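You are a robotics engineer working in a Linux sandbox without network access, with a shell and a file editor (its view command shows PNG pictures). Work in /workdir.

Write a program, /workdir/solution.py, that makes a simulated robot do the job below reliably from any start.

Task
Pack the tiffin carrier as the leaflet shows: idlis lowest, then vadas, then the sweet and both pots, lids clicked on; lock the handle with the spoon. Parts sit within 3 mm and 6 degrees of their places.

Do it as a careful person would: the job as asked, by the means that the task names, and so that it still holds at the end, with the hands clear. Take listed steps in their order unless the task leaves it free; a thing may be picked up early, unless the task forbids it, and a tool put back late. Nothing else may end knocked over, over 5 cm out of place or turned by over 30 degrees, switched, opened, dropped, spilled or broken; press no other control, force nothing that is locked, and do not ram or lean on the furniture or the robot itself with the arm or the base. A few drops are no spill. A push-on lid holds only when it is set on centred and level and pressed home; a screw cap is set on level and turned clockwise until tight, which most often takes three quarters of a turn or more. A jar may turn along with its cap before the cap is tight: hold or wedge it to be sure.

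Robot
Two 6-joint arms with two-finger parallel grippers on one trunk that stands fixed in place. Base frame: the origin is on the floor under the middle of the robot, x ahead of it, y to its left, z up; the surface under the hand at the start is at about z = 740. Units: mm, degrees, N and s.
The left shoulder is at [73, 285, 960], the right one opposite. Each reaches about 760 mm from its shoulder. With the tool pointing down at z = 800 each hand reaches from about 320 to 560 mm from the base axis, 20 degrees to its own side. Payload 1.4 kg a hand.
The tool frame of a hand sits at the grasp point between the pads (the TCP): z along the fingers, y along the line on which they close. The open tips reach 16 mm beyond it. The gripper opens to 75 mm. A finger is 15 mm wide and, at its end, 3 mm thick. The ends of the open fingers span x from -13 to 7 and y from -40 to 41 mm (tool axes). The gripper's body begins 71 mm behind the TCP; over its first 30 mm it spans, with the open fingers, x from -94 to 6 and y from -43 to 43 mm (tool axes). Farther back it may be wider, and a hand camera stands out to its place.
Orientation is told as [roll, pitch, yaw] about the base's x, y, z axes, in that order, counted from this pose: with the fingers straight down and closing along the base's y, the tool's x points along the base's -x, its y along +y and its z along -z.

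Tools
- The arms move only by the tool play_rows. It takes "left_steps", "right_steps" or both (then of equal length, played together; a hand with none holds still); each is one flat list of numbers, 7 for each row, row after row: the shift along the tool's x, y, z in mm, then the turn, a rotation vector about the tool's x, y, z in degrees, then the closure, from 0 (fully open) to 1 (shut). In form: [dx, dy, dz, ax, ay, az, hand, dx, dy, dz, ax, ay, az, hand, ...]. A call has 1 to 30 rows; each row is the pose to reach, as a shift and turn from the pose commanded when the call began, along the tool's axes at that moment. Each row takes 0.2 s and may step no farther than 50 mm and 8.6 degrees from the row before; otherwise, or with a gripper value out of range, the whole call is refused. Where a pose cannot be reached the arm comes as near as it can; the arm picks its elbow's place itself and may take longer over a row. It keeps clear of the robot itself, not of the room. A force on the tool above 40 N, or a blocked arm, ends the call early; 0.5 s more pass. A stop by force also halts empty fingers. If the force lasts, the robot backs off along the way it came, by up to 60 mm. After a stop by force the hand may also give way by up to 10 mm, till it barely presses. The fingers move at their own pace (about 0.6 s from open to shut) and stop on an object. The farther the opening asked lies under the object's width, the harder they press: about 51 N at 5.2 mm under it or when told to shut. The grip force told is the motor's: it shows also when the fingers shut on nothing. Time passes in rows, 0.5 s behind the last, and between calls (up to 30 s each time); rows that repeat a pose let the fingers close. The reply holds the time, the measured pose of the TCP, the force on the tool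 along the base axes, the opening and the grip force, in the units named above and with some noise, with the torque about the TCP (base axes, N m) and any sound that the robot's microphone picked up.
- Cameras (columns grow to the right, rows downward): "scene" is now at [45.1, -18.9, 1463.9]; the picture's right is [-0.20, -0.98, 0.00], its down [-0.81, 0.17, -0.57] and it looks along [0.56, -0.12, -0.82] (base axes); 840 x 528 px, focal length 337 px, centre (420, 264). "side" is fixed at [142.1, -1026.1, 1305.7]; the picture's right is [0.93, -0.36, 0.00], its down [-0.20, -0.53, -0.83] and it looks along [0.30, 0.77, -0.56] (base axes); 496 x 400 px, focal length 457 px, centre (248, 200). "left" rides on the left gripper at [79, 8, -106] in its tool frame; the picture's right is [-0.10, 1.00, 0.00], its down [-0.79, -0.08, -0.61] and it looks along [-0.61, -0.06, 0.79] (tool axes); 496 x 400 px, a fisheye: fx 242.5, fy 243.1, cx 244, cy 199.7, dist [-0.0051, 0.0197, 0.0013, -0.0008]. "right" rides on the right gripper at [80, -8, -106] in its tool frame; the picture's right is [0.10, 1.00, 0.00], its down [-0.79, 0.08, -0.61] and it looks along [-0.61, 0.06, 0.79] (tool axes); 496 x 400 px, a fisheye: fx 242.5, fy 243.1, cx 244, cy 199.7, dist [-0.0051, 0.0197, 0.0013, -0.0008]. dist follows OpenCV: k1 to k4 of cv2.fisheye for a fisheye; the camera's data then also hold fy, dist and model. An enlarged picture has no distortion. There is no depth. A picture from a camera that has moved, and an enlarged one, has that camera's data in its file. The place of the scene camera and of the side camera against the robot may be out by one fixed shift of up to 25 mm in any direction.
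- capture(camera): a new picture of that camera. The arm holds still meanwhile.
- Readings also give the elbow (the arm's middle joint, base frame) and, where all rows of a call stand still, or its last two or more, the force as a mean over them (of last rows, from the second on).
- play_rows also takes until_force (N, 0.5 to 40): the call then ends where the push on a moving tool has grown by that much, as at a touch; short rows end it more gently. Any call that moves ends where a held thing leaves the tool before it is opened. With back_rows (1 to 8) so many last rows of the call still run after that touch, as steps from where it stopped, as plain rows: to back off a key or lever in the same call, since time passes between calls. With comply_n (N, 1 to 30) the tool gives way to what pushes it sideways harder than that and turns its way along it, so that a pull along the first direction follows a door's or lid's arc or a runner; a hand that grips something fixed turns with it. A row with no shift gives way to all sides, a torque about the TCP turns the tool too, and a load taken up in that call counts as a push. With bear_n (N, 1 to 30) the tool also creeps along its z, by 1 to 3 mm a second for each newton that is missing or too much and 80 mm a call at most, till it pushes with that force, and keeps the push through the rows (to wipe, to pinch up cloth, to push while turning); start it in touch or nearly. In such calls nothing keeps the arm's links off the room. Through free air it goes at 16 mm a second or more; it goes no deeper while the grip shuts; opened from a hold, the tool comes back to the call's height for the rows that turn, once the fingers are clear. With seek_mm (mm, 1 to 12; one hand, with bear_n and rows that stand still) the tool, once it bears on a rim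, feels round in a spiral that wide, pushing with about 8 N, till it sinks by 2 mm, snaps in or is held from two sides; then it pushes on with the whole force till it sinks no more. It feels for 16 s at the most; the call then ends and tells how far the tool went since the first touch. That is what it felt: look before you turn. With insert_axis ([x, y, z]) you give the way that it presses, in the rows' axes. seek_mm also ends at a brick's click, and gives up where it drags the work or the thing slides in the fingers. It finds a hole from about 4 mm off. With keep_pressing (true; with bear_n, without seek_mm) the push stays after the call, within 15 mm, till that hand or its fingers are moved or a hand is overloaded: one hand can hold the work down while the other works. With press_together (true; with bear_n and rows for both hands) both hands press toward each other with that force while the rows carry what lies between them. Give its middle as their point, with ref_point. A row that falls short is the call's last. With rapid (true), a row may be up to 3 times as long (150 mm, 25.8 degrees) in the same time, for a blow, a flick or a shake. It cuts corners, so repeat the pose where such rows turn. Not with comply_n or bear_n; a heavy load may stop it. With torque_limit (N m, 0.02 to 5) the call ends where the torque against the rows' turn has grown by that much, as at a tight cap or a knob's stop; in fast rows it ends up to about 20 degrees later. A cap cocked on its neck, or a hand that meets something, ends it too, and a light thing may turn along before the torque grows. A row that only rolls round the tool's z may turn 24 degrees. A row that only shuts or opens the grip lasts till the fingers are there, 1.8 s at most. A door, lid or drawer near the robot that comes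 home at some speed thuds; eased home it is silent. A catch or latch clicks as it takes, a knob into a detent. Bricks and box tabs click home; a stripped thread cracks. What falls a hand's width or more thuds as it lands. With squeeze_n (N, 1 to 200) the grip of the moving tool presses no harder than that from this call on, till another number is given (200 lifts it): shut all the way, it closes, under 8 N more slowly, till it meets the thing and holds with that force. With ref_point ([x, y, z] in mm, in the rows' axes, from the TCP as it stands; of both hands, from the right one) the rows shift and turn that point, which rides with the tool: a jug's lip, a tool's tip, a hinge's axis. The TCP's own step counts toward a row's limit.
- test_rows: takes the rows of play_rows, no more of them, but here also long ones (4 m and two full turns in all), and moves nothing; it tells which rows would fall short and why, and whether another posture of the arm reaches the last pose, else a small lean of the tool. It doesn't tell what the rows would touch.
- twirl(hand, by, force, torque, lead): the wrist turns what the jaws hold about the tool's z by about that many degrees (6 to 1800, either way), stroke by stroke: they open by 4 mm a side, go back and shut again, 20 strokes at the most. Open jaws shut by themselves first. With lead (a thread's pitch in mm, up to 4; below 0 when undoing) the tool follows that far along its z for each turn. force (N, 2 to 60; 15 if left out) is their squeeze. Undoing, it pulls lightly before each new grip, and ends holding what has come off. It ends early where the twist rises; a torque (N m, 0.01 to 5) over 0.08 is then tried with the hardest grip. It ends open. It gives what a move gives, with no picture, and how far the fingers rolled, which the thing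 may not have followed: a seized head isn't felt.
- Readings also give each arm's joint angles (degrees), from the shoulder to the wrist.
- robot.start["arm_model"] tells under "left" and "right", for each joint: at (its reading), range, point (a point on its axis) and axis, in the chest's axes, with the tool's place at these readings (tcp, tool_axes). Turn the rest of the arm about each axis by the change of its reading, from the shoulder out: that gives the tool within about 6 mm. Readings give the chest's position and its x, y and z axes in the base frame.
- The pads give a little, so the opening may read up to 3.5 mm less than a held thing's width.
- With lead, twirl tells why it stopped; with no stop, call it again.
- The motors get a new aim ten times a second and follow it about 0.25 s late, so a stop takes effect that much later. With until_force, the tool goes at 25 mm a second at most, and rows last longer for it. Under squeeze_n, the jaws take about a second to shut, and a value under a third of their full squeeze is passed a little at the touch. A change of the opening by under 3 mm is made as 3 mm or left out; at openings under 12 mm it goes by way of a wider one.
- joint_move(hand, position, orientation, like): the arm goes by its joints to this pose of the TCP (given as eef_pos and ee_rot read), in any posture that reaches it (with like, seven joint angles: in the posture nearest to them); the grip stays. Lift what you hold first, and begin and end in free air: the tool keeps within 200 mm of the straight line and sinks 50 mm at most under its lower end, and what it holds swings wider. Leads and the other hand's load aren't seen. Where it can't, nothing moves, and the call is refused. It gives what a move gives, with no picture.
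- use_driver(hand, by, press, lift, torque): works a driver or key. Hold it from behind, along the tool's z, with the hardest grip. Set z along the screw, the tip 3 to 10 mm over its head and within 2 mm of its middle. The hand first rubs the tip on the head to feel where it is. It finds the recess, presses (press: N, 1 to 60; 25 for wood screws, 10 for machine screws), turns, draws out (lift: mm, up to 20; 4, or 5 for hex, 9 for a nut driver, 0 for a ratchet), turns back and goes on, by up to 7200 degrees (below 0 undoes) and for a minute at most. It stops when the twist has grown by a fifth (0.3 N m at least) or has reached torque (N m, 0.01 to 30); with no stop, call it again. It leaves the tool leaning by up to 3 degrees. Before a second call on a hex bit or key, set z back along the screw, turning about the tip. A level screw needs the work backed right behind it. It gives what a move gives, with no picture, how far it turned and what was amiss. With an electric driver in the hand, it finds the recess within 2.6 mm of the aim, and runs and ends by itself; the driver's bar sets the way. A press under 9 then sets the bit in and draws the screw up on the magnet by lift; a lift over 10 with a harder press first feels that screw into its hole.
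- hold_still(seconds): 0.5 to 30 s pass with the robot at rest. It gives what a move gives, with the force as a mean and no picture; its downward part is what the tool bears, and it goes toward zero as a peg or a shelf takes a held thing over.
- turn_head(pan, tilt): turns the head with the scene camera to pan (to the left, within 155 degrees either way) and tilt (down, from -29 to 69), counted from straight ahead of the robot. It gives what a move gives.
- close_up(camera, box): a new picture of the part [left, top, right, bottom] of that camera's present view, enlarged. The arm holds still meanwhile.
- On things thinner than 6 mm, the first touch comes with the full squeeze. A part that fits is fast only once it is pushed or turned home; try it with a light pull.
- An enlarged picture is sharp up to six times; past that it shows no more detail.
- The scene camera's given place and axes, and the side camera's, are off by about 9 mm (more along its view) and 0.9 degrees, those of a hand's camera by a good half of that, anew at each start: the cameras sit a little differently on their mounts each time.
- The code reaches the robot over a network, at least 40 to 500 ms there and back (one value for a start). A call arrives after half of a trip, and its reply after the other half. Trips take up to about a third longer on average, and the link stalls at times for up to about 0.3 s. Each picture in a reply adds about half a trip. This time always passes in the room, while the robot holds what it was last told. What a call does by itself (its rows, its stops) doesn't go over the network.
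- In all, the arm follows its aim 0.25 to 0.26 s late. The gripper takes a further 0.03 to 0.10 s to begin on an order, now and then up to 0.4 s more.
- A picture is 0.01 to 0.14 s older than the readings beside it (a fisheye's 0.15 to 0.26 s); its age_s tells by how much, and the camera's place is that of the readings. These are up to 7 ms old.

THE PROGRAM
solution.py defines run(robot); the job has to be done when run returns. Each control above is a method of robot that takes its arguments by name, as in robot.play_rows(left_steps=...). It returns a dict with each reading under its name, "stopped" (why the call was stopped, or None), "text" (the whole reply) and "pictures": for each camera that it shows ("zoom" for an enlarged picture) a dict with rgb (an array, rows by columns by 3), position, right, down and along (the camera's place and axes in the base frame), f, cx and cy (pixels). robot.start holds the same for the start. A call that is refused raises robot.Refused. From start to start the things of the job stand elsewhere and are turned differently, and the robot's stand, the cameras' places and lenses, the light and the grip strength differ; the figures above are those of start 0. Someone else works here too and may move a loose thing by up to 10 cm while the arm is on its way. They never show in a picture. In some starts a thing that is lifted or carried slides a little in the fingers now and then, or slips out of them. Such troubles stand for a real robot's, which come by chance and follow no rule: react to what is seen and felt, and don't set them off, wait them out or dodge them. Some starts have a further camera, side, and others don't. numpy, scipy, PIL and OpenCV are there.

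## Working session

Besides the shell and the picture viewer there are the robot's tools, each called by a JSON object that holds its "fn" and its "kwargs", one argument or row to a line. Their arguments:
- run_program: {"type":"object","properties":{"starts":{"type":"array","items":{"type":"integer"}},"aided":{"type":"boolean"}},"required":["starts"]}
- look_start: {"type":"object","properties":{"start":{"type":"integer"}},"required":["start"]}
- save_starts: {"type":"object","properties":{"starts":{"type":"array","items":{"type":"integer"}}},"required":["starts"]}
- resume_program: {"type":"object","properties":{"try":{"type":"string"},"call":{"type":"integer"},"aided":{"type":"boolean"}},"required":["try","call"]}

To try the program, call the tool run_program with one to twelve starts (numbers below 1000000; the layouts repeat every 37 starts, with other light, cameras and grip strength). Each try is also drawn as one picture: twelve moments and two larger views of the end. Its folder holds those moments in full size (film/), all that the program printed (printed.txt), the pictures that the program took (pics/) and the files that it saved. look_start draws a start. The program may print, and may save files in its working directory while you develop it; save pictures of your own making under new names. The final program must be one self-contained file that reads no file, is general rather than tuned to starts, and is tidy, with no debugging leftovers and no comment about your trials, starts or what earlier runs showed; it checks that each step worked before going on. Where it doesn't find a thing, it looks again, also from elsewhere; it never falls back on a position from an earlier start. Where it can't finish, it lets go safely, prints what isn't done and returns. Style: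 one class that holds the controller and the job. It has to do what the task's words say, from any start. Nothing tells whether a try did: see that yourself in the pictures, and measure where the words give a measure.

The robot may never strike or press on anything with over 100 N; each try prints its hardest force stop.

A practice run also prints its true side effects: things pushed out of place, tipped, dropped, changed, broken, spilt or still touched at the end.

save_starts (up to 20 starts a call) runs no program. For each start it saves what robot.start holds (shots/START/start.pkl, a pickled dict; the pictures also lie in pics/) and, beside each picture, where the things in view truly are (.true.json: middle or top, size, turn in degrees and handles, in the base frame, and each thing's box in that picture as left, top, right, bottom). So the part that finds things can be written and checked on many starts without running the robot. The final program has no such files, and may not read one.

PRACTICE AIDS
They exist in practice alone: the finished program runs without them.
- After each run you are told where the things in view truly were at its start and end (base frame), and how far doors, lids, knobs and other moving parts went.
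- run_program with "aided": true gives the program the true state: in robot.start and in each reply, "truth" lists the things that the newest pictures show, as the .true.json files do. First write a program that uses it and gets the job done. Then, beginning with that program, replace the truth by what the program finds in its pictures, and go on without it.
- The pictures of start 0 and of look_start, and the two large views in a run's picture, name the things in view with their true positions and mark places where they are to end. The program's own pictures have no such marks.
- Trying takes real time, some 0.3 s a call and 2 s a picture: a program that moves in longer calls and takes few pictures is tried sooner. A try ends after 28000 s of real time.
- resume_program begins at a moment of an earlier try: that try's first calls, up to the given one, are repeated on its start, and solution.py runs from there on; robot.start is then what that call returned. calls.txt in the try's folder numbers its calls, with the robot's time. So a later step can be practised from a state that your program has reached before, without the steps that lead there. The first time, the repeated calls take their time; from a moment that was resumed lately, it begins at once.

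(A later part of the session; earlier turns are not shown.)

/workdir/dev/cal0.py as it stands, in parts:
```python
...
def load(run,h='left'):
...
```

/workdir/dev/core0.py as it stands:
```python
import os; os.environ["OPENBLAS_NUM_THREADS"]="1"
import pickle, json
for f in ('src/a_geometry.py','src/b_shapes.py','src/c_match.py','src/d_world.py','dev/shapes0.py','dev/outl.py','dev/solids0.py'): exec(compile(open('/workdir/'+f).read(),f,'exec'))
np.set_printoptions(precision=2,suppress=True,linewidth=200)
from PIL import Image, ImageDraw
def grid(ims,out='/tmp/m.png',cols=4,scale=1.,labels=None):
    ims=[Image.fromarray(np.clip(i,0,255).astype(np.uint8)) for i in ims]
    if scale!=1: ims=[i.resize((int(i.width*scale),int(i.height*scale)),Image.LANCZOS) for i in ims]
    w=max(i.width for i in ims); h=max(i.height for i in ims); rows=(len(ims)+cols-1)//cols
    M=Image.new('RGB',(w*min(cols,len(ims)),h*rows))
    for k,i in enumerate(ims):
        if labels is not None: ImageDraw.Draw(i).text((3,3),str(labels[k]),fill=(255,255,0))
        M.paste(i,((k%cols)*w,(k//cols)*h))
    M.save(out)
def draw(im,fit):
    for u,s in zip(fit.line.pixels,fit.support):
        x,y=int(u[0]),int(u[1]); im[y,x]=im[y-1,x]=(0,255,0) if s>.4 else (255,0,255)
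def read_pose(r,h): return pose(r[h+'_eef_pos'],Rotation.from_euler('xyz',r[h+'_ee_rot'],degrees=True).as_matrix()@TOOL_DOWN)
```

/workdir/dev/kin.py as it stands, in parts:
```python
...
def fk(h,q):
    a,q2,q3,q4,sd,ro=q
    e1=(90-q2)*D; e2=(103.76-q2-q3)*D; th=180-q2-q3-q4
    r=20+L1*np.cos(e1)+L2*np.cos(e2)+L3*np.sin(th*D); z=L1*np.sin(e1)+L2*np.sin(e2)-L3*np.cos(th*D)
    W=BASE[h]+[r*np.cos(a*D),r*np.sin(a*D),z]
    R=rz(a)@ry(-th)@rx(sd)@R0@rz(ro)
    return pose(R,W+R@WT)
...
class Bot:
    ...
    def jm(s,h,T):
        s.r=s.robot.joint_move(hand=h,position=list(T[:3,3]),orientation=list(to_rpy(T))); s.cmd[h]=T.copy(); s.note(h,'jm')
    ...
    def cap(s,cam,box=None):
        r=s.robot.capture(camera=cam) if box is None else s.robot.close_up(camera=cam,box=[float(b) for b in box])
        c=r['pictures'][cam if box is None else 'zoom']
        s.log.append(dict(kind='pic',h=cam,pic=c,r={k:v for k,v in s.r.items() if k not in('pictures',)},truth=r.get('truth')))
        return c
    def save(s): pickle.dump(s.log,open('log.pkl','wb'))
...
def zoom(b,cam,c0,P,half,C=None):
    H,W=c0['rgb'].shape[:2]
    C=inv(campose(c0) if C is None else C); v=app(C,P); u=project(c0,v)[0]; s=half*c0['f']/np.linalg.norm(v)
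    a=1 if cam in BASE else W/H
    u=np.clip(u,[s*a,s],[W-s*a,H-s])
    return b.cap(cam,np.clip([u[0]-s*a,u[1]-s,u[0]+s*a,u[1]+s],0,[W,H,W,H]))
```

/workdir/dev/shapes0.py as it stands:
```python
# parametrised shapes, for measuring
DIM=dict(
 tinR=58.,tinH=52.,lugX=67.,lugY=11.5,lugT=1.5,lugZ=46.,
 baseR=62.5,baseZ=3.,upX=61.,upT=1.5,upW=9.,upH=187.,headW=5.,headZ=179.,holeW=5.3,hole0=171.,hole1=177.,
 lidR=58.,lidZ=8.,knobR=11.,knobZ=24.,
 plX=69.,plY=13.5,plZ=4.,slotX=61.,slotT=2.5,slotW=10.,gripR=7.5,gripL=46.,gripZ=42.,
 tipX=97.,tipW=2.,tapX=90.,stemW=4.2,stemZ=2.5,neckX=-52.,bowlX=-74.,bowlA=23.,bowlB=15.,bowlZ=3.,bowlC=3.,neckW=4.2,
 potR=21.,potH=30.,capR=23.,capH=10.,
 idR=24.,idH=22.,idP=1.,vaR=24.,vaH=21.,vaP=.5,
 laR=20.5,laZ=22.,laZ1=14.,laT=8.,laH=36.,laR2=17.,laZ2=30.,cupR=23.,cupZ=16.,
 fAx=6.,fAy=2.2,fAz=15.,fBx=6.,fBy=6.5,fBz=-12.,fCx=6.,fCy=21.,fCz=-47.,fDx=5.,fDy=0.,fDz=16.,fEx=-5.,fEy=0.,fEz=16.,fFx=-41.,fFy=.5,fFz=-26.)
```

View /workdir/start0/pics/000_scene.png

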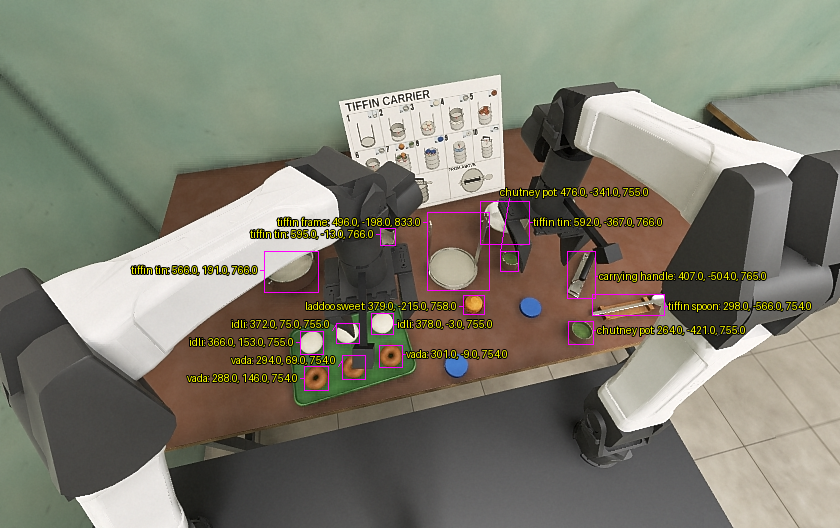

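View /workdir/dev/leaflet.png

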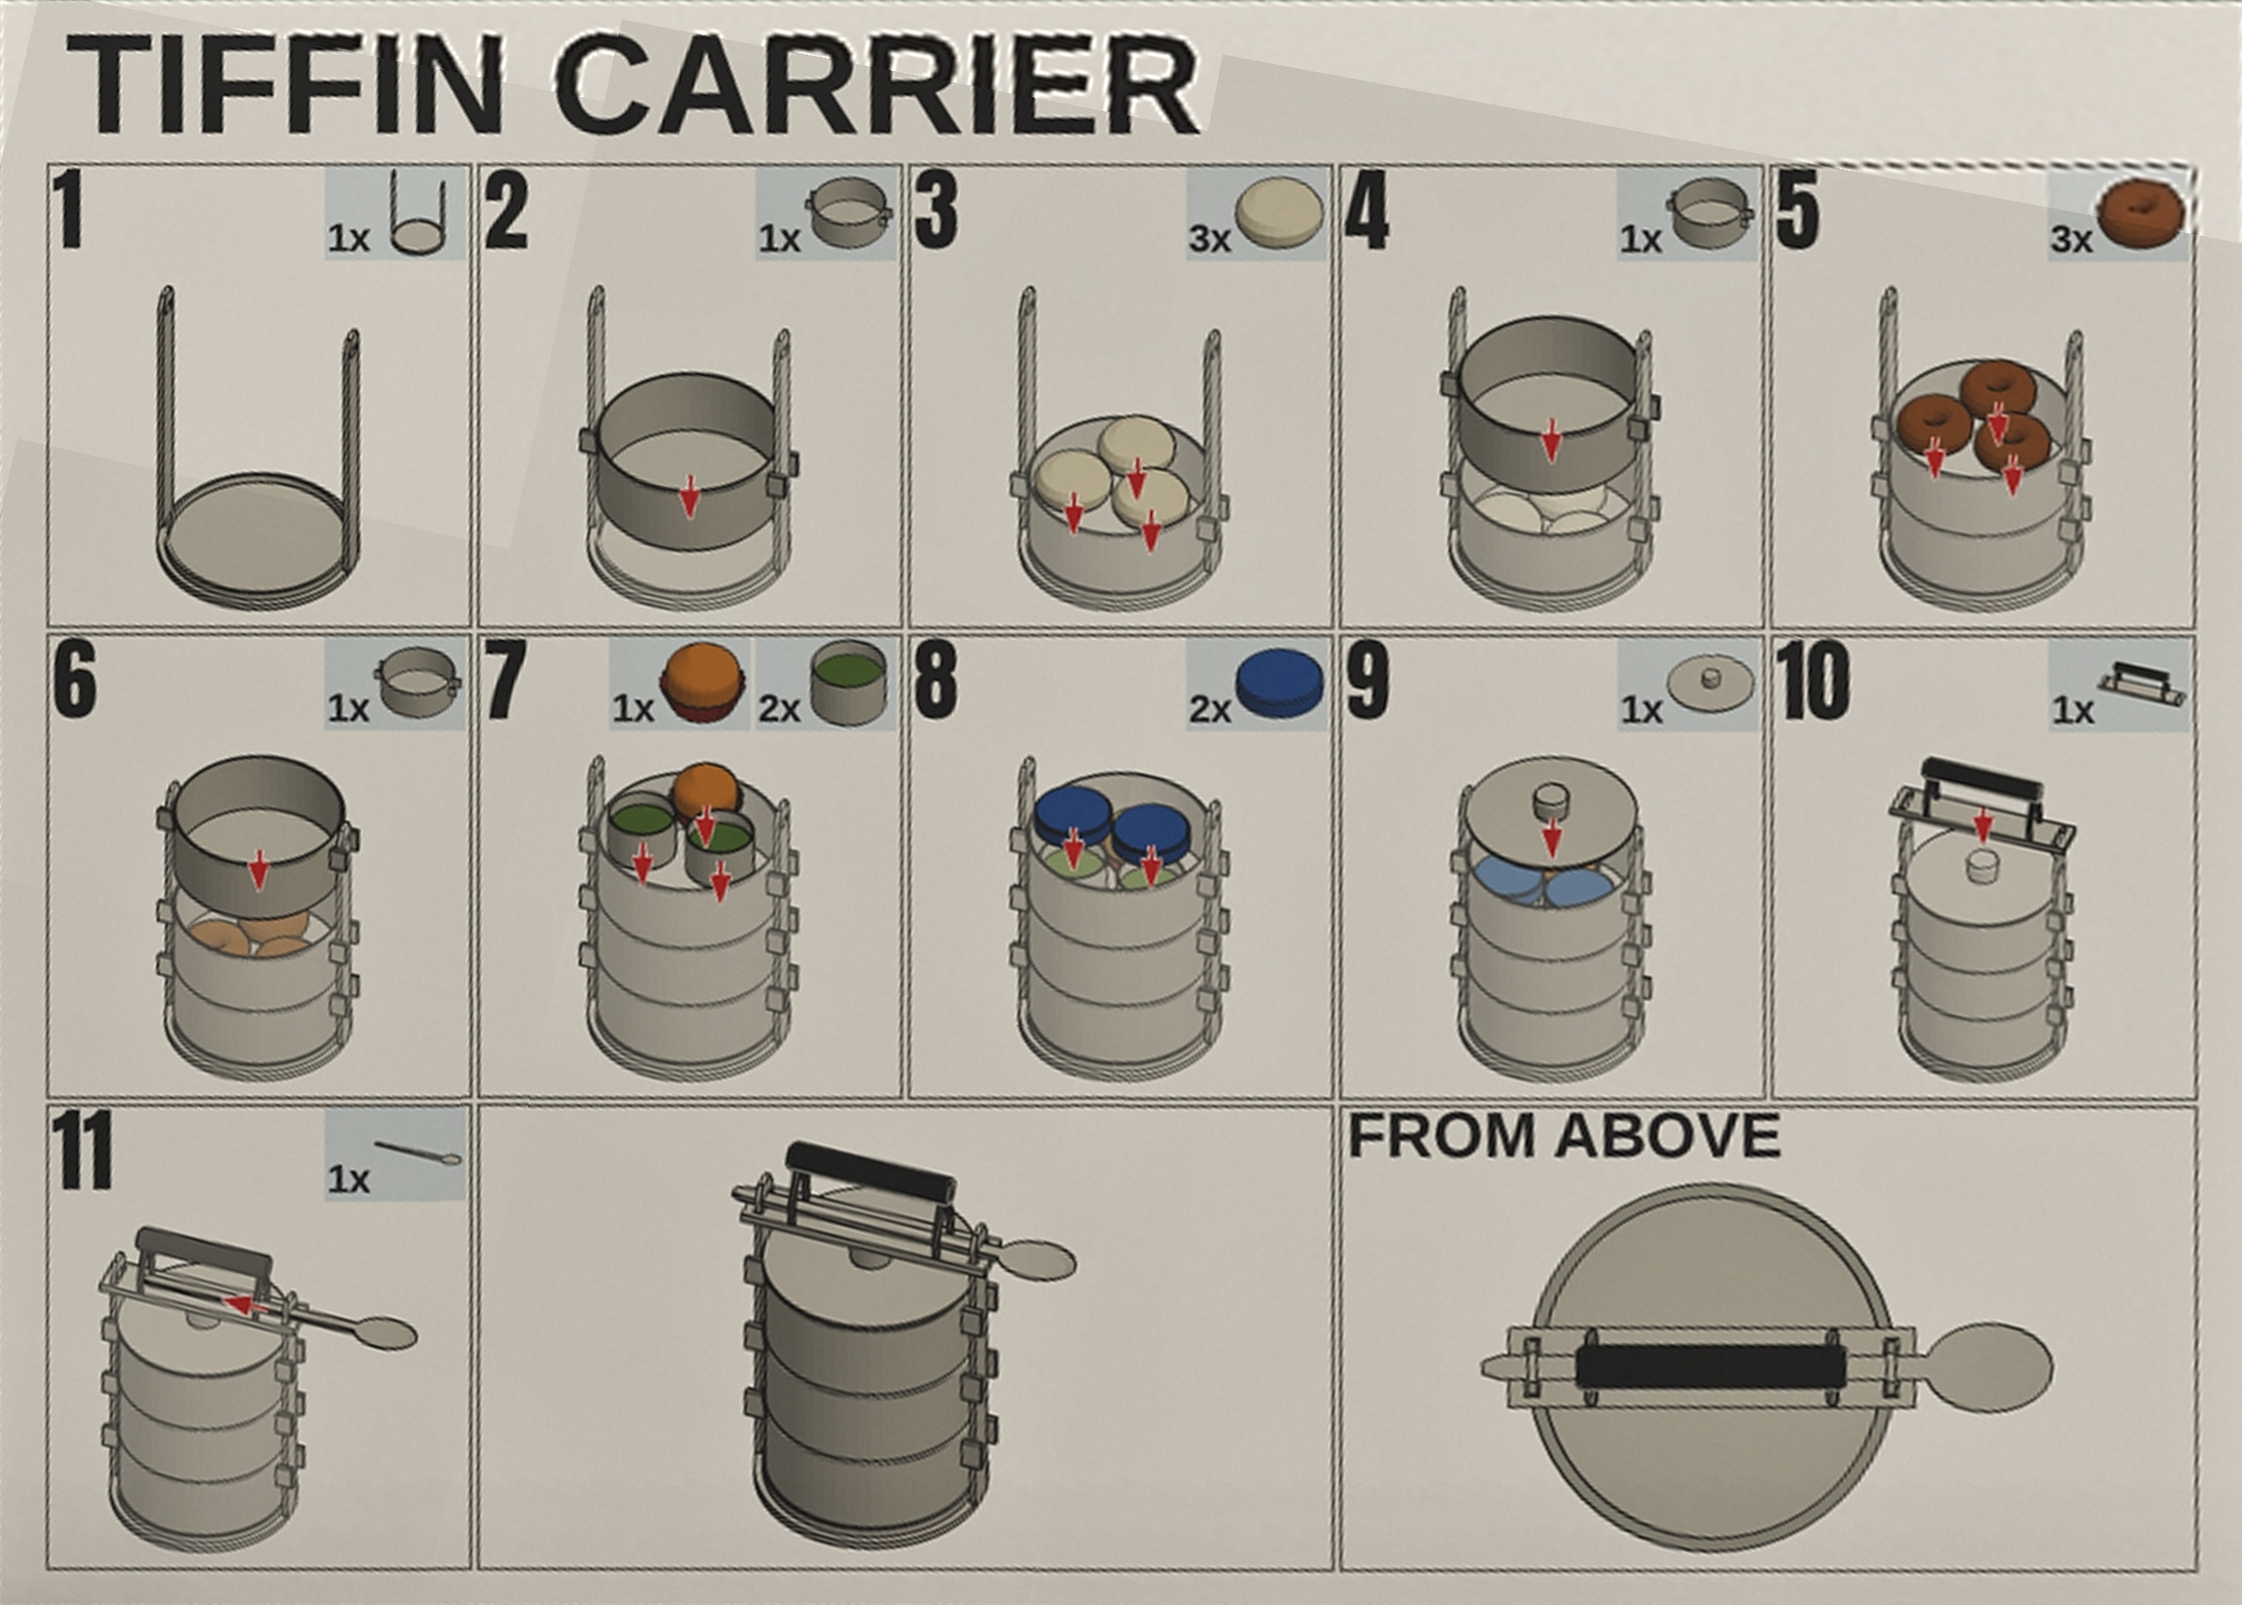

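```bash
cd /workdir; cat > solution.py <<'EOF'
import sys; sys.path.insert(0,'/workdir/dev')
from kin import *
def run(robot):
    b=Bot(robot)
    b.log.append(dict(kind='start',r=robot.start))
    b.jm('left',fk('left',[70,-10,105,70,0,0]))
    b.jm('right',fk('right',[-85,-10,105,70,0,0]))
    b.r=robot.turn_head(pan=-15,tilt=55)
    c=b.cap('scene')
    for x in (380,680):
        for y in (100,-420): zoom(b,'scene',c,[x,y,750],230)
    b.save()
EOF
python - <<'EOF'
import sys; sys.path.insert(0,'/workdir/dev')
from core0 import *
ims=[pickle.load(open(f'/workdir/shots/{i}/start.pkl','rb'))['pictures']['scene']['rgb'] for i in range(20)]
grid(ims,cols=5,scale=.42,labels=list(range(20)))
EOF
cat dev/study.py | head -30
```

```text
import sys; sys.path.insert(0,'/workdir/dev')
from core0 import *
from scipy.optimize import differential_evolution
def thick(z): return np.interp(z,[-66,-61,-46.6,-11.6,16],[24,23,22.3,7.6,2.8])
def back(z): return np.interp(z,[-66,-50,-47,-40,-26,16],[-95,-95,-74,-57,-41,-5.4])
Z=[16,-11.6,-26,-40,-46.6,-50,-68]
FING=[np.vstack([box((back(z),6.5),(0,thick(z)),(z,)) for z in Z[i:i+2]]) for i in range(len(Z)-1)]
BODY=[box((-94,6),(-43,43),(-68,-84)),np.vstack([circle(29,z,12,(-44,0)) for z in(-83,-205)]),box((-94,-72),(-20,20),(-83,-105)),box((-16,75),(-12,12),(-125,-108)),box((68,106),(-22,22),(-136,-98))]
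pl=lambda L: np.array([planes_of(c,16) for c in L])
FP,BP=pl(FING),pl(BODY)
def dist(P,planes): return (planes[...,:3]@P.T+planes[...,3:]).max(1).min(0)
def clear(T,gap,P):
    Q=moved(inverse(T),P); F=Q.copy(); F[:,1]=np.abs(F[:,1])-gap/2
    return np.minimum(dist(F,FP),dist(Q,BP))
def world(level,others,kind):
    fl=3.5+46*level; rim=53+46*level
    ups=np.vstack([box((s*59.5,s*62.5),(-9,-3,3,9),np.arange(rim,180,4)) for s in(-1,1)]+[box((s*59.5,),(-5,0,5),(183,187)) for s in(-1,1)])
    wall=np.vstack([circle(r,z,90) for r,z in((56.5,rim),(56.5,rim-15),(54.5,fl+5))])
    food=[]
    for (x,y),k in others:
        prof={'cake':cushion(24,22,.5)[4:],'pot':[(21,15),(21,30)],'capped':[(23,22),(23,32)],'laddoo':[(22,8),(23.5,16),(20,28),(9,36)]}[k]
        food.append(lathe(prof,24)+[x,y,fl])
    return fl,dict(up=ups,wall=wall,food=np.vstack(food) if food else np.array([[0,0,-999.]]))
def tool(v,place,fl):
    yaw,th,ph,off,tip=v
    R=aimed(yaw,th,0,ph)
    low=min((R@np.array(p))[2] for p in([6.5,27,16],[6.5,-27,16],[-5.4,27,16],[-5.4,-27,16]))
    p=np.r_[place,fl+tip-low]
    # shift horizontally so that the pads' middle (z=8) lies 'off' behind the piece's middle
    mid=R@[0,0,8.]; d=along(yaw)*off
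```

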